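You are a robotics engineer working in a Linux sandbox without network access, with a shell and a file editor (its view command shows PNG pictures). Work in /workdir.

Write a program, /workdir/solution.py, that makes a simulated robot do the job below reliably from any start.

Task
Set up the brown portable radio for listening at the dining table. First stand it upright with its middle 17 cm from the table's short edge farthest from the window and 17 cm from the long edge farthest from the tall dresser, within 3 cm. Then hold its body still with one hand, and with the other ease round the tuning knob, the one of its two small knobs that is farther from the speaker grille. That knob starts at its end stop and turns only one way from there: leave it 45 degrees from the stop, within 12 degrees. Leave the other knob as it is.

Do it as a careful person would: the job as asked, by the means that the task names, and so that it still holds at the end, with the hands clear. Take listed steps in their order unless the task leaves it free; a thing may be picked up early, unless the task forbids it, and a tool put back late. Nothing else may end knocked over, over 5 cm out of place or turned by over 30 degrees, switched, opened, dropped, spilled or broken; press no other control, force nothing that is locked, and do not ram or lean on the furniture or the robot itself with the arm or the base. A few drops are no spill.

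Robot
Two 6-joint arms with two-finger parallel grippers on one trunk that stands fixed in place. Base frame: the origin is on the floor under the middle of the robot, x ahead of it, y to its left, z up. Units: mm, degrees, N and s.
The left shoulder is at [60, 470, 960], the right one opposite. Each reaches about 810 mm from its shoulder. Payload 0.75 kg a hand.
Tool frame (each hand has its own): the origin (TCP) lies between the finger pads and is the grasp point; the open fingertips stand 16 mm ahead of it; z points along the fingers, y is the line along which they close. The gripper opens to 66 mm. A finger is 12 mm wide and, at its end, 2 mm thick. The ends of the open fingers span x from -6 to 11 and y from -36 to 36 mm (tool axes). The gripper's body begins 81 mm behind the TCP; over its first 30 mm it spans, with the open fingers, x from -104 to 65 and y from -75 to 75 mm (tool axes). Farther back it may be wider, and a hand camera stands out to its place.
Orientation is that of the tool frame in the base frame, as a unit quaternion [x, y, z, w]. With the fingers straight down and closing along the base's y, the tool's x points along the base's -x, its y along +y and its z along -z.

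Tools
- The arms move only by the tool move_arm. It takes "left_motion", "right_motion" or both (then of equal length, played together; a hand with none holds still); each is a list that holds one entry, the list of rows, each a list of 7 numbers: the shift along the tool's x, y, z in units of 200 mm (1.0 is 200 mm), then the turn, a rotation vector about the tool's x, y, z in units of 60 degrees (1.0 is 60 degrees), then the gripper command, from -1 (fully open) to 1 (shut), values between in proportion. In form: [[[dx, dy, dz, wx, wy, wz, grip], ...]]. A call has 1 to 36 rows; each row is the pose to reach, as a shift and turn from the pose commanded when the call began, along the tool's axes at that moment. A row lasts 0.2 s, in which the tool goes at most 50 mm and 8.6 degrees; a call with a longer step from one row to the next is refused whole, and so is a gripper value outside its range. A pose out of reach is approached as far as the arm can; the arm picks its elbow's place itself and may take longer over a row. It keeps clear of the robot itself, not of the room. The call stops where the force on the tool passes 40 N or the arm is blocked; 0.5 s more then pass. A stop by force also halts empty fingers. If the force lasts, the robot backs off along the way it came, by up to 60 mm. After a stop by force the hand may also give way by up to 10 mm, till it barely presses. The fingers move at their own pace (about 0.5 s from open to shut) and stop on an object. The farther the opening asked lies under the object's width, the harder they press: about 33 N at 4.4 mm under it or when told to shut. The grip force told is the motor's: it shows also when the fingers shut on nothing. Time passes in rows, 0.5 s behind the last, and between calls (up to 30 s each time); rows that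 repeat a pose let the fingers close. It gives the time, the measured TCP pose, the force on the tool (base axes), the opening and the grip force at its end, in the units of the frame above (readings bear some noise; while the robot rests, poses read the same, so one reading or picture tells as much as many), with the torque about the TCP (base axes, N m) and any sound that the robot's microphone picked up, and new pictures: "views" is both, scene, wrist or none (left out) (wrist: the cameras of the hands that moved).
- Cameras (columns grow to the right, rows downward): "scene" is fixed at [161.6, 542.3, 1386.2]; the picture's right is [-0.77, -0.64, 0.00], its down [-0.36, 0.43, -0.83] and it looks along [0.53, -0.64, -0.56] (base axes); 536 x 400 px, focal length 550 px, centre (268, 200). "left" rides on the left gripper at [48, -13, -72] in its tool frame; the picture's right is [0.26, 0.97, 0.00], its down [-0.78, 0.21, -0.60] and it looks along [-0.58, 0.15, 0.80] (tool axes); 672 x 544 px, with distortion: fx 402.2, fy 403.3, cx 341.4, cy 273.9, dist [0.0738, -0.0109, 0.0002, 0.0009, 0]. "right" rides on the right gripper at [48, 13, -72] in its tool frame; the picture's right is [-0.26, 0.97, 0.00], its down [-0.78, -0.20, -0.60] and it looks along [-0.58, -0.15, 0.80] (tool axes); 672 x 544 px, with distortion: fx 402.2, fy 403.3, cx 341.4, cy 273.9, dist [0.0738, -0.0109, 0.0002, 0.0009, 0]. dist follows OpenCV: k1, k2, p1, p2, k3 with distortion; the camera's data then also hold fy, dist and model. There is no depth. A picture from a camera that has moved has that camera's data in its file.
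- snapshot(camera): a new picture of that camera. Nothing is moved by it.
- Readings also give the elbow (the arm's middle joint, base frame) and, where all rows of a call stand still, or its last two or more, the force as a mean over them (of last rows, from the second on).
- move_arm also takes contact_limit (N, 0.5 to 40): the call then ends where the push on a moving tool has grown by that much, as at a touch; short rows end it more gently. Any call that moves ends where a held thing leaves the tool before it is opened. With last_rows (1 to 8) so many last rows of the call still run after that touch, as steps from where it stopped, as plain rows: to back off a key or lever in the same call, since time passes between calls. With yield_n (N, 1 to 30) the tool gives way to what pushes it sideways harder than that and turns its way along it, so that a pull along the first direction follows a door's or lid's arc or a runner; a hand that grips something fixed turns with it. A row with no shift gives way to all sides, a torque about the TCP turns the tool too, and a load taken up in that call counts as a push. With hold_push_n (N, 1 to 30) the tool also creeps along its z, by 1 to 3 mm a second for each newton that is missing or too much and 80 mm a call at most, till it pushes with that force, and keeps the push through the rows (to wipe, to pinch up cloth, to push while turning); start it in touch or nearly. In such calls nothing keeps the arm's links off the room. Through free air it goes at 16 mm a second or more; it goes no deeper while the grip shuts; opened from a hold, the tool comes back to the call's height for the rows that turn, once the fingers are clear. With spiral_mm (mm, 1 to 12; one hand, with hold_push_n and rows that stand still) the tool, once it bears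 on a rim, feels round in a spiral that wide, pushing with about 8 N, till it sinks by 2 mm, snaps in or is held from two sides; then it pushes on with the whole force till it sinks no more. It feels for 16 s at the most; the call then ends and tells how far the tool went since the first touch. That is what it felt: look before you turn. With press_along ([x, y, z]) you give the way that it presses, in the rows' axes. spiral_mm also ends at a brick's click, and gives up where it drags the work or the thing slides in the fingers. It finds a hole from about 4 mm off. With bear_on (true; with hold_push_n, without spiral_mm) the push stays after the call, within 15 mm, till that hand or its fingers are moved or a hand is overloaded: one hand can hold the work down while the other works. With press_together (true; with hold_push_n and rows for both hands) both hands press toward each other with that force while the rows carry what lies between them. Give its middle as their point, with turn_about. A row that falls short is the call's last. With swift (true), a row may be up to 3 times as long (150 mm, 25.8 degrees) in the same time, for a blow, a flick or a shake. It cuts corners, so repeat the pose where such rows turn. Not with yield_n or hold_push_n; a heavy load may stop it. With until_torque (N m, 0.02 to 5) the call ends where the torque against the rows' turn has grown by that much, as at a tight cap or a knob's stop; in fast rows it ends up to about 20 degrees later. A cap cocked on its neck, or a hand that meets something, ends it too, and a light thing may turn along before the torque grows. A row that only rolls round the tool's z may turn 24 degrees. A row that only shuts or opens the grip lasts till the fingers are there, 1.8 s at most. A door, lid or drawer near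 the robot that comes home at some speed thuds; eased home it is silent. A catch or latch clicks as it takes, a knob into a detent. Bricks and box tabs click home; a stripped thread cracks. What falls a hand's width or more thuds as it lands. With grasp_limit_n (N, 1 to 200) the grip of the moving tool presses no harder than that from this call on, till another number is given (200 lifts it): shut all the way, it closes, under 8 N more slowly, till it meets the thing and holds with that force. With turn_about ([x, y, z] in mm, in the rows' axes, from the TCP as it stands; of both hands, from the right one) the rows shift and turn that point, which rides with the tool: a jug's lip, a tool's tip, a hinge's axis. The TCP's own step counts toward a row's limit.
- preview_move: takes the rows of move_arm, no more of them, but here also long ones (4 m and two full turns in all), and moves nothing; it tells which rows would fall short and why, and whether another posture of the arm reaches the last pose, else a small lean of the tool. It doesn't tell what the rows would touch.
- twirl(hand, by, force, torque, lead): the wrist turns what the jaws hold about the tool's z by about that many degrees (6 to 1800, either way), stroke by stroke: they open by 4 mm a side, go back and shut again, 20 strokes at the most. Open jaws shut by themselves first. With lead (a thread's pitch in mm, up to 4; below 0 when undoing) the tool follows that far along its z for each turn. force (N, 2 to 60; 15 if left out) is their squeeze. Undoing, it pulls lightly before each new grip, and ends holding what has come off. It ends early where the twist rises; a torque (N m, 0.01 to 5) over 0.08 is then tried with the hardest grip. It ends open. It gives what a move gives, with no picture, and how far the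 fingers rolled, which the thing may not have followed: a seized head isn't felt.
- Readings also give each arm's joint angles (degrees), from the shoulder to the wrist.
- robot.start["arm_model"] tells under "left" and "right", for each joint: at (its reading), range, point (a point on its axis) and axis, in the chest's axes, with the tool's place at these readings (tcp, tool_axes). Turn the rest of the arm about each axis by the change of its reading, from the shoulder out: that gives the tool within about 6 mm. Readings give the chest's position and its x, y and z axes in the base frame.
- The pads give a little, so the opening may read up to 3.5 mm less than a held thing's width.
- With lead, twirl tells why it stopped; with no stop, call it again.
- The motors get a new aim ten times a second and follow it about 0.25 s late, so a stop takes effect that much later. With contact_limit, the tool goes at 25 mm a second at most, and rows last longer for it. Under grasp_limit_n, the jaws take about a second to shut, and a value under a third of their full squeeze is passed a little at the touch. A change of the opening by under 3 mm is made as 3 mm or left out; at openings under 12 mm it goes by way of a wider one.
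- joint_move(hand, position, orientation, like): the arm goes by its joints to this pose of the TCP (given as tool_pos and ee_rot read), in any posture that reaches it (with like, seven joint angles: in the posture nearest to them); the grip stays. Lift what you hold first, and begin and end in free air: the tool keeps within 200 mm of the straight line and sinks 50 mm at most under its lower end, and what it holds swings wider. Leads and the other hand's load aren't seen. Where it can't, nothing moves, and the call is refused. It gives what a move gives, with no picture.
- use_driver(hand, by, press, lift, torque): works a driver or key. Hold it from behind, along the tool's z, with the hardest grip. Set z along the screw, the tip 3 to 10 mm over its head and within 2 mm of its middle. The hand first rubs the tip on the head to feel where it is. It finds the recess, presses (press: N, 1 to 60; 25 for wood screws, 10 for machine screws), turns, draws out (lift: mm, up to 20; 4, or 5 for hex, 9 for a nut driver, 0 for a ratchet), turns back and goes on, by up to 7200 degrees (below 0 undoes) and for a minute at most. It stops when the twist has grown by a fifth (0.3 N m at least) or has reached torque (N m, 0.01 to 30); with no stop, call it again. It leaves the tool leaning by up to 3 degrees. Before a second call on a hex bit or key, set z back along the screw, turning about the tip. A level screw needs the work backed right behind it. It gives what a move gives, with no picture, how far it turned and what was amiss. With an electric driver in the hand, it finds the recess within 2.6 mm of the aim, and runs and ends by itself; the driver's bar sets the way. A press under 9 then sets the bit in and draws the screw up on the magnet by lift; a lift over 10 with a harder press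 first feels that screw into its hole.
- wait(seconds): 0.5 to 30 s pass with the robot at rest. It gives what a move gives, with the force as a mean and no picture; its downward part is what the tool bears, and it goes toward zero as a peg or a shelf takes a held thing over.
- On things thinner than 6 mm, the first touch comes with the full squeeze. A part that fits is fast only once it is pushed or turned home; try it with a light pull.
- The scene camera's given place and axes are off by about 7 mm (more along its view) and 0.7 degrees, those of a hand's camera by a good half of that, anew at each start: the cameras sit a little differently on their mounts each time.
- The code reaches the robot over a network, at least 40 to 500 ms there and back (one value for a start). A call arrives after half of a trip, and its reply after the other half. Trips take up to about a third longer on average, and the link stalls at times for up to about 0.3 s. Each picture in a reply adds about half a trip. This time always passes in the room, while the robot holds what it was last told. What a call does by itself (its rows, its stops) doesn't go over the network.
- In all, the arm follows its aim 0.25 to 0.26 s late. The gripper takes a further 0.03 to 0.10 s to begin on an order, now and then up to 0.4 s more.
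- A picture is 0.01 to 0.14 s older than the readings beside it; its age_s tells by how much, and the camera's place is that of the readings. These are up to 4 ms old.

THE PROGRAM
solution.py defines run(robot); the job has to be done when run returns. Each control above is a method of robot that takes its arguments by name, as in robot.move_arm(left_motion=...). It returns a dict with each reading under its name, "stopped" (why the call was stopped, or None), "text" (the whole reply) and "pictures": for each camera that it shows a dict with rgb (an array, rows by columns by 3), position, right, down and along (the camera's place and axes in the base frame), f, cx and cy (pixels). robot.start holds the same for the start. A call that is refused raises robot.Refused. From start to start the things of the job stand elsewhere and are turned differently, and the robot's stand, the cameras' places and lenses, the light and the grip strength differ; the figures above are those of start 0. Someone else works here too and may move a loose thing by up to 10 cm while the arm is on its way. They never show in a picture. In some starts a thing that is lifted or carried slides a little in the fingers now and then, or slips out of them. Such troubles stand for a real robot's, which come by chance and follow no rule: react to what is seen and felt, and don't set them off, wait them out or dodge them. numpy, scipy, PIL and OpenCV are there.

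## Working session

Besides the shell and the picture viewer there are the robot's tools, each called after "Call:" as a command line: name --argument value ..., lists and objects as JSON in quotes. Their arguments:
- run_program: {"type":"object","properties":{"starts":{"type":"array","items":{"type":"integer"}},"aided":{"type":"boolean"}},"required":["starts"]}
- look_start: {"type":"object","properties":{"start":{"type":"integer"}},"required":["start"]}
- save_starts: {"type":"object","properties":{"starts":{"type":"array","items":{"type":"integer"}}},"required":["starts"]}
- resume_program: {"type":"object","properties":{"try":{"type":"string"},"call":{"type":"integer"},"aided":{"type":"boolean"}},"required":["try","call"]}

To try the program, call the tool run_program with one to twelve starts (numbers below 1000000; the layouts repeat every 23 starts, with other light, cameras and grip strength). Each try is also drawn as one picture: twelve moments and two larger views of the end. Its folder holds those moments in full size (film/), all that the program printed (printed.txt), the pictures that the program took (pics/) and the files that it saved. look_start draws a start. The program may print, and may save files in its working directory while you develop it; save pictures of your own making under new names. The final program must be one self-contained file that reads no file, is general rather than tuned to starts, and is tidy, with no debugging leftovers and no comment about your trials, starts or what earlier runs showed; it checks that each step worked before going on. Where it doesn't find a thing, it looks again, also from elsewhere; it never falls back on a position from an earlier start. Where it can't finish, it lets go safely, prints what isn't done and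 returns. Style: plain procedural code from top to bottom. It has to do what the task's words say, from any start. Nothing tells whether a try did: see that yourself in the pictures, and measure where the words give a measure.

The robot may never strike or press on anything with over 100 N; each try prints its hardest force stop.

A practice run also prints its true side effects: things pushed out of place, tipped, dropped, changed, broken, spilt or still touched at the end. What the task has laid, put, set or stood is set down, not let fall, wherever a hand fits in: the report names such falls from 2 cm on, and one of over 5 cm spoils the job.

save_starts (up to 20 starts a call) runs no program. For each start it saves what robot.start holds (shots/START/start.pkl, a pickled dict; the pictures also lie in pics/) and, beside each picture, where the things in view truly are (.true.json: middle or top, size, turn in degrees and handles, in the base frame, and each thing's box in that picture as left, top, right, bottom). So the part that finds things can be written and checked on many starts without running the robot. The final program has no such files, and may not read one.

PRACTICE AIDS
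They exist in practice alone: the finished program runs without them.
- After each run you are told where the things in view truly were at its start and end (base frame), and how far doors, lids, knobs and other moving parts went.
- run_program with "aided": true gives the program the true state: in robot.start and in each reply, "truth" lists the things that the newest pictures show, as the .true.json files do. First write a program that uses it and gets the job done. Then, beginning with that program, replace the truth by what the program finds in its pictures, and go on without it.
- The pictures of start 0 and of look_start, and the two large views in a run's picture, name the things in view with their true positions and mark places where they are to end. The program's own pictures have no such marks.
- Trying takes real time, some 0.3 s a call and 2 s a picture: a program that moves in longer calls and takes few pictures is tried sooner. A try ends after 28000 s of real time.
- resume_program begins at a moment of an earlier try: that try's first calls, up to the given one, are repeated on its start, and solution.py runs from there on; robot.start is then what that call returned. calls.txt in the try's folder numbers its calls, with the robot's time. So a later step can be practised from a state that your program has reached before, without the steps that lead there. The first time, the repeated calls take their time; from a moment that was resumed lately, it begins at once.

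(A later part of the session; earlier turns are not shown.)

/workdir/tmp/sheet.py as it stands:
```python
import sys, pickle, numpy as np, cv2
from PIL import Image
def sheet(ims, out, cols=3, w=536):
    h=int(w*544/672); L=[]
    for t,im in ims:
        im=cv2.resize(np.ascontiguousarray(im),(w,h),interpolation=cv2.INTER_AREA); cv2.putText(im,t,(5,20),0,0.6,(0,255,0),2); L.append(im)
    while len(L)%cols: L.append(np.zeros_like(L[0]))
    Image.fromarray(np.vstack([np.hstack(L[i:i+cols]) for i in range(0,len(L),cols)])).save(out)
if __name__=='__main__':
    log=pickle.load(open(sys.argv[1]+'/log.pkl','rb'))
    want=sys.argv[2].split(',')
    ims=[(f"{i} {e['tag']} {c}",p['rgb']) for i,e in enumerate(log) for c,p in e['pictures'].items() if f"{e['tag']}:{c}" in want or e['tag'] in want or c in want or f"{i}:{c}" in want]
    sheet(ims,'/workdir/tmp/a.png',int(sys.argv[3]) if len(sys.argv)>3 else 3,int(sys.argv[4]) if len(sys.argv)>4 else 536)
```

View /workdir/tmp/a.png

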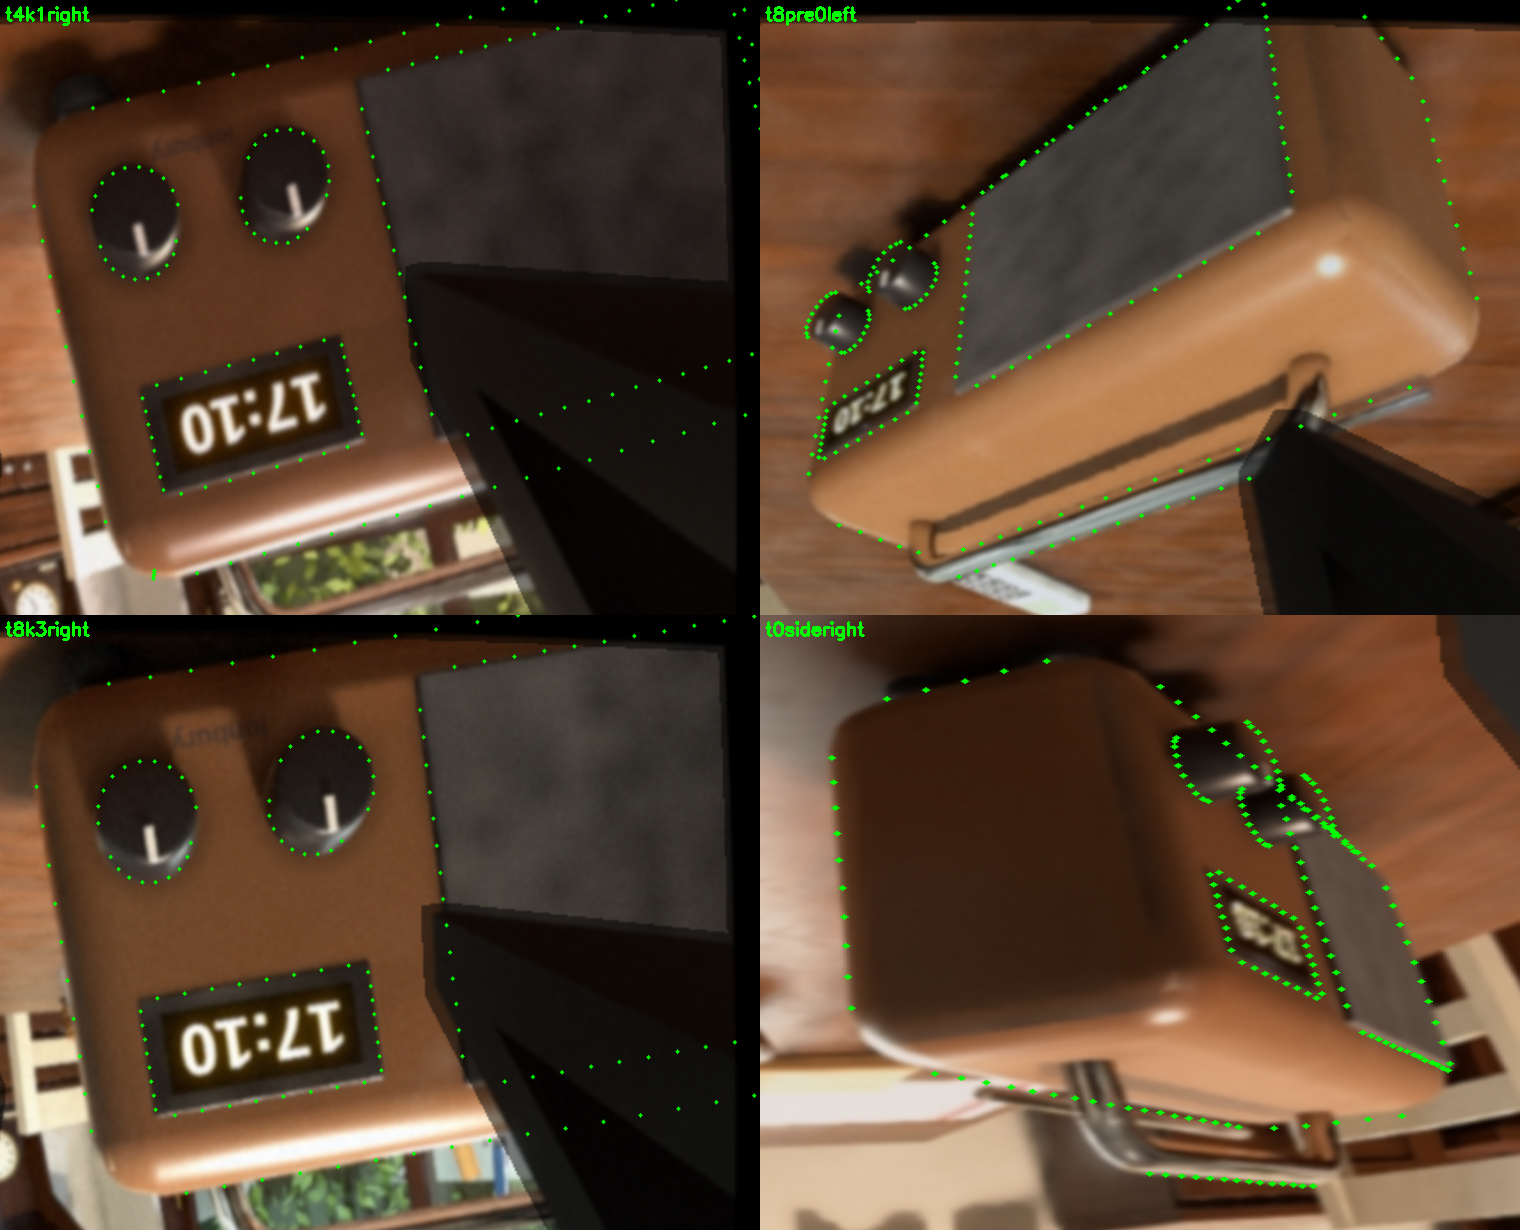

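```bash
cd /workdir; ls; ls dev tmp runs; cat dev/p0_head.py
```

```text
dev
pics
runs
shots
solution.py
start0
tmp
dev:
e1.py
e2.py
lib0.py
p0_head.py
p1_see.py
p2_table.py

runs:
003_start0
004_start1
004_start15
004_start16
004_start22
004_start4
004_start8

tmp:
M.pkl
a.png
b.png
cal.py
ev.py
fitf.py
fitm.py
geo.py
sheet.py
sheet0.png
sheet1.png
sheet2.png
sheet3.png
summ.py
t1.py
t2.py
t3.py
zoom.py
"""Stand the radio near the table's corner, hold it, and turn its tuning knob by 45 degrees.

Lengths are in mm and angles in degrees. A pose is a 4 x 4 matrix. The radio's frame has its
origin on the table under its middle, x toward its back, y toward the grille's end and z up.
"""
import cv2
import numpy as np
from scipy.spatial.transform import Rotation

# The job.
FROM_EDGES = 170.0
KNOB_TURN = 45.0

# The room: the robot stands at the table's corner that is farthest from window and dresser.
TABLE_Z = 760.0

# The radio.
BODY_LOW, BODY_HIGH = np.array([-43.0, -130.0, 10.5]), np.array([43.0, 130.0, 155.5])
BODY_ROUNDING = 21.0
FRONT_X = -42.5
GRILLE = (-44.5, -18.5, 113.5, 28.0, 137.5)  # x, then from and to in y and in z
DISPLAY = (-43.0, -109.0, -42.5, 99.0, 131.0)
TUNING_KNOB, VOLUME_KNOB = np.array([-57.5, -98.8, 56.0]), np.array([-57.5, -51.8, 56.0])  # faces
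KNOB_RADIUS, KNOB_FOOT_RADIUS = 12.7, 13.5
HANDLE_Z, HANDLE_RADIUS, HANDLE_HALF = 185.5, 5.0, 68.0  # its straight part

# The robot.
HANDS = ("left", "right")
SIDE = {"left": 1, "right": -1}
WIDE_OPEN = 66.0
# A finger's outline in tool axes, y counted outward from its pad: back, tip and inner edge.
FINGER = np.array([[14.2, 14.3, -14.0], [8.7, 1.8, 14.0], [8.7, 0.0, 14.0], [-1.1, 0.0, 14.0],
                   [-19.1, 5.1, -34.0]])

X, Y, Z = np.eye(3)
FINGERS_DOWN = np.diag([-1.0, 1.0, -1.0])


class GiveUp(Exception):
    """The job cannot be carried on."""


# ---------------------------------------------------------------- geometry

def unit(v):
    return v / np.linalg.norm(v, axis=-1, keepdims=True)


def turn(axis, degrees):
    return Rotation.from_rotvec(np.multiply.outer(degrees, axis), degrees=True).as_matrix()


def pose(axes, place):
    place = np.asarray(place, float)
    result = np.zeros(np.broadcast_shapes(np.shape(axes)[:-2], place.shape[:-1]) + (4, 4))
    result[..., :3, :3], result[..., :3, 3], result[..., 3, 3] = axes, place, 1.0
    return result


def inverse(frame):
    return np.linalg.inv(frame)


def carry_points(frame, points):
    return points @ np.swapaxes(frame[..., :3, :3], -1, -2) + frame[..., None, :3, 3]


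def rotation_vector(axes):
    return Rotation.from_matrix(axes).as_rotvec(degrees=True)


def bearing(v):
    return np.degrees(np.arctan2(v[1], v[0]))


def upright(place, yaw):
    """The pose of a thing that stands on the table."""
    return pose(turn(Z, yaw), [place[0], place[1], TABLE_Z])


def grid(*ranges):
    return np.stack(np.meshgrid(*ranges, indexing="ij"), -1).reshape(-1, len(ranges))


def segment(start, end, count, margin=0.08):
    """Points along a straight line, and its direction at each."""
    start, end = np.array(start, float), np.array(end, float)
    points = start + np.linspace(margin, 1 - margin, count)[:, None] * (end - start)
    return points, np.tile(unit(end - start), (count, 1))
```

```bash
cd /workdir; cat dev/p1_see.py
```

```text
# ---------------------------------------------------------------- pictures

def make_view(picture):
    """An undistorted picture with its camera's pose and the cues that the searches use."""
    lens = np.array([[picture["f"], 0, picture["cx"] - 0.5],
                     [0, picture.get("fy", picture["f"]), picture["cy"] - 0.5], [0, 0, 1]])
    distortion = np.array(picture.get("dist", np.zeros(5)), float)
    rgb = np.ascontiguousarray(picture["rgb"][..., :3]).astype(np.float32)
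    free = cv2.undistort(np.ones(rgb.shape[:2], np.float32), lens, distortion) > 0.99
    free = cv2.erode(free.astype(np.uint8), np.ones((7, 7), np.uint8), borderValue=0)
    rgb = cv2.GaussianBlur(cv2.undistort(rgb, lens, distortion), (0, 0), 0.7)
    brown = (rgb[..., 0] - rgb[..., 2]) / (rgb.sum(2) + 30)
    light = np.log(rgb + 15)
    axes = Rotation.from_matrix(np.array([picture[k] for k in ("right", "down", "along")]).T)
    return {"lens": lens, "camera": pose(axes.as_matrix(), picture["position"]), "free": free,
            "brown": brown, "light": light, "wood": light[..., 0] + 2 * brown,
            "cues": np.dstack([3 * brown, light])}


def project(view, camera, points):
    """Pixels of points, for one camera pose or many, given in the points' frame."""
    local = (points - camera[..., None, :3, 3]) @ camera[..., :3, :3]
    flat = local[..., :2] / np.maximum(local[..., 2:], 1.0)
    flat[local[..., 2] < 5] = -9.0
    return flat * np.diag(view["lens"])[:2] + view["lens"][:2, 2]


def sample(image, pixels):
    """The picture's values between its pixels; zero outside it."""
    flat = pixels.reshape(-1, pixels.shape[-2], 2).astype(np.float32)
    parts = [cv2.remap(image, flat[i:i + 30000], None, cv2.INTER_LINEAR)
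             for i in range(0, len(flat), 30000)]
    return np.concatenate(parts).reshape(pixels.shape[:-1] + image.shape[2:])


def edge_normals(view, camera, points, along, outward):
    pixels = project(view, camera, points)
    tangent = project(view, camera, points + 0.1 * along) - pixels
    normal = unit(tangent[:, ::-1] * [-1, 1] + 1e-9)
    side = ((project(view, camera, points + 0.1 * outward) - pixels) * normal).sum(1)
    return pixels, normal * np.where(side < 0, -1, 1)[:, None]


def steps_across(image, pixels, normal, reach):
    """How much the picture rises across each point of an outline, at offsets up to reach."""
    offsets = np.arange(-np.ceil(reach) - 1.5, np.ceil(reach) + 1.6, 0.5)
    lines = pixels[:, None] + offsets[:, None] * normal[:, None]
    beside = 1.5 * (normal[:, ::-1] * [-1, 1])[:, None]
    profile = sum(sample(image, lines + k * beside) for k in (-1, 0, 1)) / 3
    return offsets[2:-2], profile[:, 4:] - profile[:, :-4]


def strongest(offsets, steps, reach):
    """Offset and height of the best step on each line; near ones are preferred."""
    best = np.clip(np.argmax(steps * np.exp(-0.5 * (offsets / reach) ** 2), 1), 1, len(offsets) - 2)
    before, peak, after = (steps[np.arange(len(best)), best + k] for k in (-1, 0, 1))
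    fine = np.clip(0.5 * (before - after) / np.minimum(before - 2 * peak + after, -1e-6), -1, 1)
    return offsets[best] + 0.5 * fine, peak


def improve_camera(view, camera, expected, spread, points, normal, miss, weight):
    """One least-squares step that brings an outline onto its edges.

    spread tells how far the camera may be turned (3) and shifted (3) from the expected pose.
    """
    rays = points - camera[:3, 3]
    local = rays @ camera[:3, :3]
    pull = normal * np.diag(view["lens"])[:2] / np.maximum(local[:, 2:], 1.0)
    pull = np.c_[pull, -(pull * local[:, :2]).sum(1) / np.maximum(local[:, 2], 1.0)]
    pull = pull @ camera[:3, :3].T
    slope = -np.c_[np.radians(np.cross(rays, pull)), pull]
    away = np.r_[rotation_vector(camera[:3, :3] @ expected[:3, :3].T), camera[:3, 3] - expected[:3, 3]]
    stiffness = 1 / np.square(spread)
    step = np.linalg.solve(slope.T * weight @ slope + np.diag(stiffness),
                           slope.T @ (weight * miss) - stiffness * away)
    turned = Rotation.from_rotvec(step[:3], degrees=True).as_matrix() @ camera[:3, :3]
    return pose(turned, camera[:3, 3] + step[3:])


# ---------------------------------------------------------------- the fingers in a hand's picture

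def finger_corners(side, gap):
    return (FINGER + [0, gap / 2, 0]) * [1, side, 1]


def finger_outline(gap):
    parts = []
    for side in (1, -1):
        corners = finger_corners(side, gap)
        for a, b, count, out in ((1, 0, 14, (1, side, 0)), (2, 3, 8, (0, -side, 1)),
                                 (3, 4, 16, (-1, -side, 0))):
            parts.append((*segment(corners[a], corners[b], count), np.tile(out, (count, 1))))
    return [np.vstack(part) for part in zip(*parts)]


def fit_mount(view, cues, nominal):
    """Where the camera sits on its hand, from where the grey fingers show in its mean picture."""
    points, along, outward = finger_outline(WIDE_OPEN)
    _, normal = edge_normals(view, nominal, points, along, outward)
    shifts = grid(np.arange(-11, 11.1), np.arange(-11, 11.1), np.arange(-18, 18.1, 2))
    shifts = shifts @ nominal[:3, :3].T
    pixels = project(view, pose(nominal[:3, :3], nominal[:3, 3] + shifts), points)
    brown = cv2.GaussianBlur(cues[..., 0], (0, 0), 1.5)
    contrast = sample(brown, pixels + 4 * normal) - sample(brown, pixels - 4 * normal)
    mount = pose(nominal[:3, :3], nominal[:3, 3] + shifts[np.argmax(np.tanh(contrast / 0.2).sum(1))])
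    for reach in (6, 4, 3, 3):
        pixels, normal = edge_normals(view, mount, points, along, outward)
        offsets, steps = steps_across(cues, pixels, normal, reach)
        miss, height = strongest(offsets, np.linalg.norm(steps, axis=2), reach)
        weight = np.minimum(height / 0.3, 1) / (1 + (3 * miss / reach) ** 2) ** 2 / 4
        mount = improve_camera(view, mount, nominal, [0.25] * 3 + [4] * 3, points, normal, miss, weight)
    return mount, np.mean((height > 0.1) & (np.abs(miss) < 2))


def hide_fingers(view, mount, gap):
    hidden = np.zeros_like(view["free"])
    for side in (1, -1):
        back, tip, corner, heel, inner = project(view, mount, finger_corners(side, gap))
        shape = [tip + 900 * unit(back - tip), tip, corner, heel, heel + 900 * unit(inner - heel)]
        cv2.fillPoly(hidden, [np.array(shape).astype(np.int32)], 1)
    view["free"][cv2.dilate(hidden, np.ones((11, 11), np.uint8)) > 0] = 0


# ---------------------------------------------------------------- finding the radio

def rims(centres, along, radius, eye):
    """The two lines where a round bar ends as seen from eye: points, directions and normals."""
    toward = eye - centres
    toward -= (toward * along).sum(1, keepdims=True) * along
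    near = np.minimum(radius / np.linalg.norm(toward, axis=1, keepdims=True), 1)
    across = np.cross(along, unit(toward)) * np.sqrt(1 - near ** 2)
    normal = np.vstack([near * unit(toward) + across, near * unit(toward) - across])
    return np.tile(centres, (2, 1)) + radius * normal, np.tile(along, (2, 1)), normal


def radio_outline(eye):
    """The radio's edges that show from eye: points, directions, outward sides, and whether
    each parts something grey from the brown front."""
    parts = []

    def add(points, along, outward, on_front, shows):
        outward = np.broadcast_to(outward, points.shape)
        parts.append((points[shows], along[shows], outward[shows], np.full(shows.sum(), on_front)))

    def facing(points):
        return -unit(eye - points)[:, 0]

    for (x, y0, y1, z0, z1), count in ((GRILLE, 14), (DISPLAY, 8)):
        for a, b, out in (((y0, z0), (y1, z0), -Z), ((y0, z1), (y1, z1), Z),
                          ((y0, z0), (y0, z1), -Y), ((y1, z0), (y1, z1), Y)):
            points, along = segment((x, *a), (x, *b), count)
            points[(eye - points) @ out > 0, 0] = FRONT_X
            add(points, along, out, True, facing(points) > 0.15)
    spokes = turn(X, np.arange(0, 360, 18)) @ Y
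    for knob in (TUNING_KNOB, VOLUME_KNOB):
        foot = np.array([FRONT_X, *knob[1:]]) + KNOB_FOOT_RADIUS * spokes
        foot_shows = ((eye - foot) * spokes).sum(1, keepdims=True) > 0
        points = np.where(foot_shows, foot, knob + KNOB_RADIUS * spokes)
        add(points, np.cross(X, spokes), spokes, True, facing(points) > 0.15)
    low, high = BODY_LOW + BODY_ROUNDING, BODY_HIGH - BODY_ROUNDING
    for axis, count in ((0, 5), (1, 18), (2, 10)):
        for signs in ((-1, -1), (-1, 1), (1, -1), (1, 1)):
            signs = np.insert(signs, axis, 0)
            ends = np.where(signs > 0, high, low), np.where(signs < 0, low, high)
            points, along, normal = rims(*segment(*ends, count, 0.03), BODY_ROUNDING, eye)
            add(points, along, normal, False, (normal * signs >= 0).all(1))
    bar = segment((0, -HANDLE_HALF, HANDLE_Z), (0, HANDLE_HALF, HANDLE_Z), 14, 0.02)
    points, along, normal = rims(*bar, HANDLE_RADIUS, eye)
    add(points, along, normal, False, (normal[:, 2] > 0) & (eye[2] > BODY_HIGH[2]))
    return [np.concatenate(part) for part in zip(*parts)]


def follow_outline(view, camera, expected, spread, reaches):
    """Refines a camera pose in the radio's frame; also counts the edges that agree with it."""
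    for reach in reaches:
        points, along, outward, on_front = radio_outline(camera[:3, 3])
        pixels, normal = edge_normals(view, camera, points, along, outward)
        shows = sample(view["free"], pixels) > 0
        offsets, steps = steps_across(view["cues"], pixels, normal, reach)
        steps = np.where(on_front[:, None], 1.5 * steps[..., 0] + 0.2 * steps[..., 1],
                         0.6 * np.linalg.norm(steps, axis=2))
        miss, height = strongest(offsets, steps, reach)
        found = shows & (height > 0.06)
        weight = found * np.minimum(height / 0.2, 1) * np.where(on_front, 1, 0.5)
        weight *= 1 / (1 + (2.5 * miss / reach) ** 2) ** 2 / max(1.5, reach / 3) ** 2
        camera = improve_camera(view, camera, expected, spread, points, normal, miss, weight)
    agrees = found & (np.abs(miss) < 1.5)
    return {"camera": camera, "front": (agrees & on_front).sum(), "edges": agrees.sum(),
            "front_share": (agrees & on_front).sum() / max((shows & on_front).sum(), 1),
            "share": agrees.sum() / max(shows.sum(), 1)}


def front_likeness(view, cameras):
    """For many camera poses, how well the picture shows grey grille and knobs on a brown front."""
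    grey = [grid([-44], np.linspace(-8, 103, 6), np.linspace(38, 127, 5))]
    grey += [knob + 6 * grid([1], [-1, 0, 1], [-1, 0, 1]) for knob in (TUNING_KNOB, VOLUME_KNOB)]
    brown = [grid([-43], [-29], np.linspace(30, 135, 10)), grid([-43], np.linspace(-112, -40, 9), [85]),
             grid([-43], [-75], [40, 56, 70]), grid([-41], [-120, 122], np.linspace(30, 135, 7)),
             grid([-41], np.linspace(-105, 105, 9), [20, 146])]
    points = np.vstack(grey + brown)
    label = np.where(np.arange(len(points)) < len(np.vstack(grey)), -1.0, 1.0)
    soft = np.clip(cv2.GaussianBlur(view["brown"], (0, 0), 1.5), 0.03, 0.33)
    scores = []
    for batch in np.array_split(cameras, len(cameras) // 4000 + 1):
        pixels = project(view, batch, points)
        shows = sample(view["free"], pixels).astype(np.float32)
        count = shows.sum(1, keepdims=True) + 1e-6
        seen, wanted = (shows * (v - (shows * v).sum(1, keepdims=True) / count)
                        for v in (sample(soft, pixels), label))
        match = (seen * wanted).sum(1) / np.sqrt(((seen ** 2).sum(1) + 0.1) * ((wanted ** 2).sum(1) + 1))
        ahead = unit(batch[:, :3, 3] - [-43, 0, 80])[:, 0] < -0.15
        scores.append(match * (count[:, 0] / len(points)) ** 0.3 * ahead)
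    return np.concatenate(scores)


def best_of(view, cameras, tilt_spread, tries):
    """Refines the likeliest of the camera poses; gives the radio's pose as this camera sees it."""
    scores = front_likeness(view, cameras)
    marks = project(view, cameras, np.array([TUNING_KNOB, [-44, 110, 135], [-44, -18, 28]]))
    best = None
    for _ in range(tries):
        pick = np.argmax(scores)
        size = view["lens"][0, 0] / np.linalg.norm(cameras[pick, :3, 3] - [-43, 0, 80])
        scores[np.linalg.norm(marks - marks[pick], axis=2).max(1) < 12 * size] = -1
        level = view["camera"].copy()
        level[:3, :3] = turn(Z, bearing(cameras[pick, :3, 0]) - bearing(level[:3, 0])) @ level[:3, :3]
        level[:3, 3] = *cameras[pick, :2, 3], view["camera"][2, 3] - TABLE_Z
        fit = follow_outline(view, cameras[pick], level, [tilt_spread] * 2 + [30, 300, 300, 12],
                             np.maximum(size * np.array([12, 12, 9, 6, 4, 3, 2, 0, 0]), 2.5))
        if best is None or fit["front"] * fit["front_share"] > best["front"] * best["front_share"]:
            best = fit
        if best["front"] >= 70 and best["front_share"] > 0.85:
            break
    best["radio"] = view["camera"] @ inverse(best["camera"])
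    best["sure"] = best["front"] >= 45 and best["front_share"] > 0.65
    return best


def search_radio(view, tilt_spread):
    """Looks for the radio all over the near part of the table."""
    places = grid(np.arange(280, 800, 10), np.arange(-330, 420, 10), np.arange(-72, 73, 12))
    radios = pose(turn(Z, places[:, 2]), np.c_[places[:, :2], np.full(len(places), TABLE_Z)])
    return best_of(view, inverse(radios) @ view["camera"], tilt_spread, 10)


def refind_radio(view, radio):
    """Looks for the radio about where it was, allowing for the hand's unknown lean."""
    camera = inverse(radio) @ view["camera"]
    changes = grid(np.arange(-9, 9.1), np.arange(-9, 9.1), [-6, -3, 0, 3, 6], [-0.08, 0, 0.08])
    leans = Rotation.from_rotvec(changes[:, :3], degrees=True).as_matrix()
    places = camera[:3, 3] + changes[:, 3:] * (camera[:3, 3] - [-43, -30, 80])
    return best_of(view, pose(camera[:3, :3] @ leans, places), 3.5, 6)
```

```bash
cd /workdir; cat dev/p2_table.py; cat dev/lib0.py; cat dev/e2.py; cat tmp/ev.py; cat tmp/t2.py
```

```text
# ---------------------------------------------------------------- finding the table's corner

def table_top(view, camera, radio, points):
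    """How much like wood the picture is at points of the table's plane, and whether they show."""
    shows = view["free"].copy()
    box = carry_points(radio, grid([-65, 50], [-137, 137], [0, HANDLE_Z + 10]))
    hull = cv2.convexHull(project(view, camera, box).clip(-5000, 5000).astype(np.int32))
    cv2.fillConvexPoly(shows, hull, 0)
    pixels = project(view, camera, points.reshape(-1, 3)).reshape(points.shape[:-1] + (2,))
    return sample(view["wood"], pixels), sample(shows, pixels).astype(np.float32)


def corner_search(sights, radio):
    """The corner that best parts wood from floor. Its x and y axes run along the table's edges."""
    cell = 5.0
    ticks = np.arange(-560, 400, cell)
    plane = np.c_[grid(ticks, ticks), np.zeros(len(ticks) ** 2)]
    best = (-np.inf, None)
    for yaw in np.arange(-75, -14, 2.5):
        frame = upright(radio[:3, 3], yaw)
        points = carry_points(frame, plane).reshape(len(ticks), len(ticks), 3)
        edges = np.zeros((2,) + points.shape[:2])
        for view, camera in sights:
            wood, shows = table_top(view, camera, radio, points)
            for k, (w, s) in enumerate(((wood, shows), (wood.T, shows.T))):
                inside, outside = (np.median([np.roll(w, -n * way, 1) for n in (1, 2, 3, 5, 7)], 0)
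                                   for way in (1, -1))
                step = np.tanh((inside - outside) / 0.5) * s * np.roll(s, 5, 1) * np.roll(s, -5, 1)
                total = np.cumsum(step[::-1], 0)[::-1]
                total[:-90] -= total[90:]
                total[15:] -= np.maximum(np.cumsum(step, 0)[15:] - np.cumsum(step, 0)[:-15], 0)
                edges[k] += total.T if k else total
        score = np.sqrt(np.maximum(edges, 0)).sum(0) * (ticks[:, None] < -20) * (ticks < -20)
        i, j = np.unravel_index(np.argmax(score), score.shape)
        if score[i, j] > best[0]:
            best = (score[i, j], upright(points[i, j], yaw))
    return best[1]


def find_corner(sights, radio):
    """The table's near corner from (view, camera pose) pairs, or None if an edge is not clear."""
    corner = corner_search(sights, radio)
    lengths = np.arange(15, 450, 8.0)
    for reach in (16, 10, 6):
        offsets = np.arange(-reach - 8, reach + 8.1)
        slopes, misses, weights, counts = [], [], [], np.zeros(2)
        for view, camera in sights:
            for k, (along, inward) in enumerate(((X, Y), (Y, X))):
                lines = lengths[:, None, None] * along + offsets[:, None] * inward
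                wood, shows = table_top(view, camera, radio, carry_points(corner, lines))
                wood = cv2.blur(wood, (1, 3))
                sums = cv2.blur(wood, (7, 1))
                steps = sums[:, 12:-4] - sums[:, 4:-12]
                miss, height = strongest(offsets[8:-8], steps, reach)
                good = (shows.min(1) > 0) & (height > 0.12)
                counts[k] += np.sum(good & (np.abs(miss) < 5))
                slopes.append(np.c_[np.tile(inward[:2], (len(lengths), 1)), lengths * (1 - 2 * k)])
                misses.append(miss)
                weights.append(good * np.minimum(height / 0.5, 1) / (1 + (miss / reach) ** 2))
        slope, miss, weight = (np.concatenate(part) for part in (slopes, misses, weights))
        step = np.linalg.solve(slope.T * weight @ slope + np.diag([1, 1, 1e4]), slope.T @ (weight * miss))
        corner = corner @ pose(turn(Z, np.degrees(step[2])), [step[0], step[1], 0])
    return corner if counts.min() >= 15 else None


def level(radio):
    """The nearest pose in which the radio stands upright on the table."""
    return upright(carry_points(radio, 90 * Z[None])[0], bearing(radio[:3, 1]) - 90)

import pickle
import numpy as np
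from scipy.spatial.transform import Rotation as Rot

S = {}
def pose(R, p):
    T = np.eye(4); T[:3, :3] = R; T[:3, 3] = p
    return T
def rot(axis, deg):
    a = np.array(axis, float)
    return Rot.from_rotvec(a / np.linalg.norm(a) * np.radians(deg)).as_matrix()
X, Y, Z = np.eye(3)
DOWN = np.diag([-1., 1., -1.])
def tool(hand):
    r = S['r']
    return pose(Rot.from_quat(r[hand + '_ee_rot']).as_matrix(), r[hand + '_tool_pos'])
def begin(robot):
    S.update(robot=robot, r=robot.start, grip={'left': -1., 'right': -1.}, log=[], truth={})
    note(robot.start, 'start')
def note(r, tag=''):
    if 'left_tool_pos' in r: S['r'] = r
    for t in r.get('truth') or []:
        S['truth'][t['name']] = t
    if r.get('pictures'):
        S['log'].append(dict(tag=tag, r={k: v for k, v in S['r'].items() if k != 'pictures'}, pictures=r['pictures'], truth=dict(S['truth'])))
    return r
def dump():
    pickle.dump(S['log'], open('log.pkl', 'wb'))
def rows_for(hand, T, n):
    D = np.linalg.inv(tool(hand)) @ T
    w = Rot.from_matrix(D[:3, :3]).as_rotvec(degrees=True)
    s = np.arange(1, n + 1) / n
    s = 0.5 * s + 0.5 * (0.5 - 0.5 * np.cos(np.pi * s))
    return [[*(D[:3, 3] * k / 200), *(w * k / 60), S['grip'][hand]] for k in s]
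def move(goals, mm=35., deg=6., tag='', hold=0, **kw):
    n = 1
    for h, T in goals.items():
        D = np.linalg.inv(tool(h)) @ T
        n = max(n, int(np.ceil(max(np.linalg.norm(D[:3, 3]) / mm, np.degrees(Rot.from_matrix(D[:3, :3]).magnitude()) / deg))))
    assert n + hold <= 36, n
    a = {}
    for h, T in goals.items():
        rows = rows_for(h, T, n)
        a[h + '_motion'] = [[[float(v) for v in r] for r in rows + [rows[-1]] * hold]]
    r = note(S['robot'].move_arm(**a, **kw), tag)
    for h, T in goals.items():
        D = np.linalg.inv(T) @ tool(h)
        print(tag, h, 't=%.1f' % r['t'], 'err', (tool(h)[:3, 3] - T[:3, 3]).round(1), Rot.from_matrix(D[:3, :3]).as_rotvec(degrees=True).round(1), 'F', r[h + '_ft_force'], 'gap', r[h + '_finger_gap'], r[h + '_finger_force'], 'q', r[h + '_joint angles'], r['stopped'])
    return r
def snap(cam, tag=''):
    return note(S['robot'].snapshot(camera=cam), tag)['pictures'][cam]
def grip(hands, mm, **kw):
    g = float(np.clip(1 - mm / 33., -1, 1))
    for h in hands: S['grip'][h] = g
    return note(S['robot'].move_arm(**{h + '_motion': [[[0, 0, 0, 0, 0, 0, g]] * 3] for h in hands}, **kw), 'gap%d' % mm)
def grasp_R(h, t, sg):
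    h, t = np.radians([h, t]); z = np.array([np.sin(t) * np.cos(h), np.sin(t) * np.sin(h), -np.cos(t)])
    y = np.cross(Y, z) * -sg; y /= np.linalg.norm(y)
    return np.c_[np.cross(y, z), y, z]
def run(robot):
    begin(robot)
    c = np.array(S['truth']['radio']['centre']) - [0, 0, 96]
    up = {h: pose(tool(h)[:3, :3], [tool(h)[0, 3] - 60, tool(h)[1, 3], 1100]) for h in ('left', 'right')}
    move(up, tag='up')
    sv = {}
    for h, sg in (('left', 1), ('right', -1)):
        p = np.array([170, 220 * sg, 1120]); d = c - p
        sv[h] = pose(rot(Z, np.degrees(np.arctan2(d[1], d[0])) - 12 * sg) @ DOWN, p)
    move(sv, tag='survey', views='both')
    R = grasp_R(-60, 45, 1); hc = c + [0, 0, 184]
    print(R)
    move({'left': pose(rot(Z, 25) @ grasp_R(-70, 25, 1), hc + [-150, 130, 90])}, tag='pre0', views='wrist')
    move({'left': pose(R, hc + [-110, 100, 70])}, tag='pre1', views='wrist')
    move({'left': pose(R, hc - 110 * R[:, 2])}, tag='pre2', views='wrist')
    move({'left': pose(R, hc - 60 * R[:, 2])}, tag='pre3', views='both')
    move({'left': pose(R, hc - 150 * R[:, 2] + [0, 0, 30])}, tag='back')
    k = c + [-52, -99, 56]
    R = rot(Z, 10) @ rot(Y, -55) @ DOWN
    move({'right': pose(rot(Z, 15) @ rot(Y, -30) @ DOWN, k + [-170, -40, 150])}, tag='k0', views='wrist')
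    move({'right': pose(R, k - 130 * R[:, 2])}, tag='k1', views='wrist')
    R = rot(X, -22) @ rot(Y, -62) @ DOWN
    move({'right': pose(R, k - 80 * R[:, 2])}, tag='k2', views='wrist')
    move({'right': pose(R, k - 50 * R[:, 2])}, tag='k3', views='both')
    R = rot(X, 22) @ rot(Y, -62) @ DOWN
    move({'right': pose(R, k - 70 * R[:, 2])}, tag='k4', views='wrist')
    move({'right': pose(rot(Z, 15) @ rot(Y, -30) @ DOWN, k + [-170, -40, 150])}, tag='k0')
    move({'right': pose(rot(Z, 30) @ DOWN, [400, -150, 1020]), 'left': pose(rot(Z, -30) @ DOWN, [420, 200, 1030])}, tag='f', views='wrist')
    for mm in (44, 22, 0):
        grip(['left', 'right'], mm, views='wrist')
    dump()
import sys, pickle, glob, time, json
import numpy as np, cv2
from PIL import Image
for f in ('p0_head','p1_see','p2_table'):
    try: exec(open(f'/workdir/dev/{f}.py').read())
    except FileNotFoundError: pass
from sheet import sheet
def tool_of(r,h): return pose(Rotation.from_quat(r[h+'_ee_rot']).as_matrix(), r[h+'_tool_pos'])
def views_of(log):
    acc={}; out=[]
    for i,e in enumerate(log):
        for c,p in e['pictures'].items():
            v=make_view(p); v['cam']=c; v['tag']=e['tag']; v['i']=i; v['truth']=e.get('truth'); v['r']=e['r']
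            if c!='scene':
                T=tool_of(e['r'],c); a=acc.setdefault(c,dict(n=0,w=0,nom=inverse(T)@v['camera'])); gap=e['r'][c+'_finger_gap']
                if gap>65 and not (a['n']>=2 and a['q']>0.93):
                    a['n']+=1; a['w']=a['w']+v['cues']; a['m'],a['q']=fit_mount(v,a['w']/a['n'],a['nom'])
                v['camera']=T@a['m']; hide_fingers(v,a['m'],gap); v['mount']=a['m'];v['mq']=a['q']; v['nom']=a['nom']; v['tool']=T
            out.append(v)
    return out
def drawfit(v,cam,crop=True):
    im=np.clip(np.exp(v['light'])-15,0,255).astype(np.uint8); im[v['free']==0]//=2
    im=cv2.resize(im,None,fx=2,fy=2); P=radio_outline(cam[:3,3])[0]; uv=project(v,cam,P)*2+.5
    for a,b in uv:
        if abs(a)<3000 and abs(b)<3000: cv2.circle(im,(int(round(a)),int(round(b))),2,(0,255,0),-1)
    if crop:
        x0,y0=np.clip(uv.min(0)-40,0,[1100,900]).astype(int); x1,y1=np.clip(uv.max(0)+40,200,3000).astype(int)
        if im[y0:y1,x0:x1].size: im=im[y0:y1,x0:x1]
    return im
def err(v,fit,T):
    true=inverse(T)@v['camera']; c=fit['camera']
    return rotation_vector(c[:3,:3]@true[:3,:3].T), c[:3,3]-true[:3,3]
def truth_pose(t): r=t['radio']; return upright(r['centre'],r['yaw']+90)
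from ev import *
np.set_printoptions(precision=1,suppress=True,linewidth=200)
ims=[]
for d in sorted(glob.glob('../runs/004_*')):
    V=views_of(pickle.load(open(d+'/log.pkl','rb'))); print(d)
    for c in HANDS: print(c,[(v['mount'][:3,3]-v['nom'][:3,3]).round(1).tolist()+[round(v['mq'],2).item()] for v in V if v['cam']==c][:4], [(v['mount'][:3,3]-v['nom'][:3,3]) for v in V if v['cam']==c][-1])
    for v in V:
        if v['tag'].startswith('gap') or v['tag']=='f' or (v['cam']=='scene' and v['tag'] not in ('start','survey')): continue
        T=truth_pose(v['truth']); t=time.time()
        fit=search_radio(v,1.0 if v['cam']=='scene' else 3.5) if v['tag'] in('start','survey') else refind_radio(v,T)
        a,b=err(v,fit,T)
        if d[-1] in '48' or not fit['sure']: print(' ',v['tag'],v['cam'],fit['sure'],fit['front'],'%.2f'%fit['front_share'],fit['edges'],'%.2f'%fit['share'],a,b,'%.1fs'%(time.time()-t))
        if not fit['sure'] and v['tag']!='start': ims.append((d[-2:]+v['tag']+v['cam'],drawfit(v,fit['camera'],False)))
sheet(ims[:16],'a.png',4,400)
```

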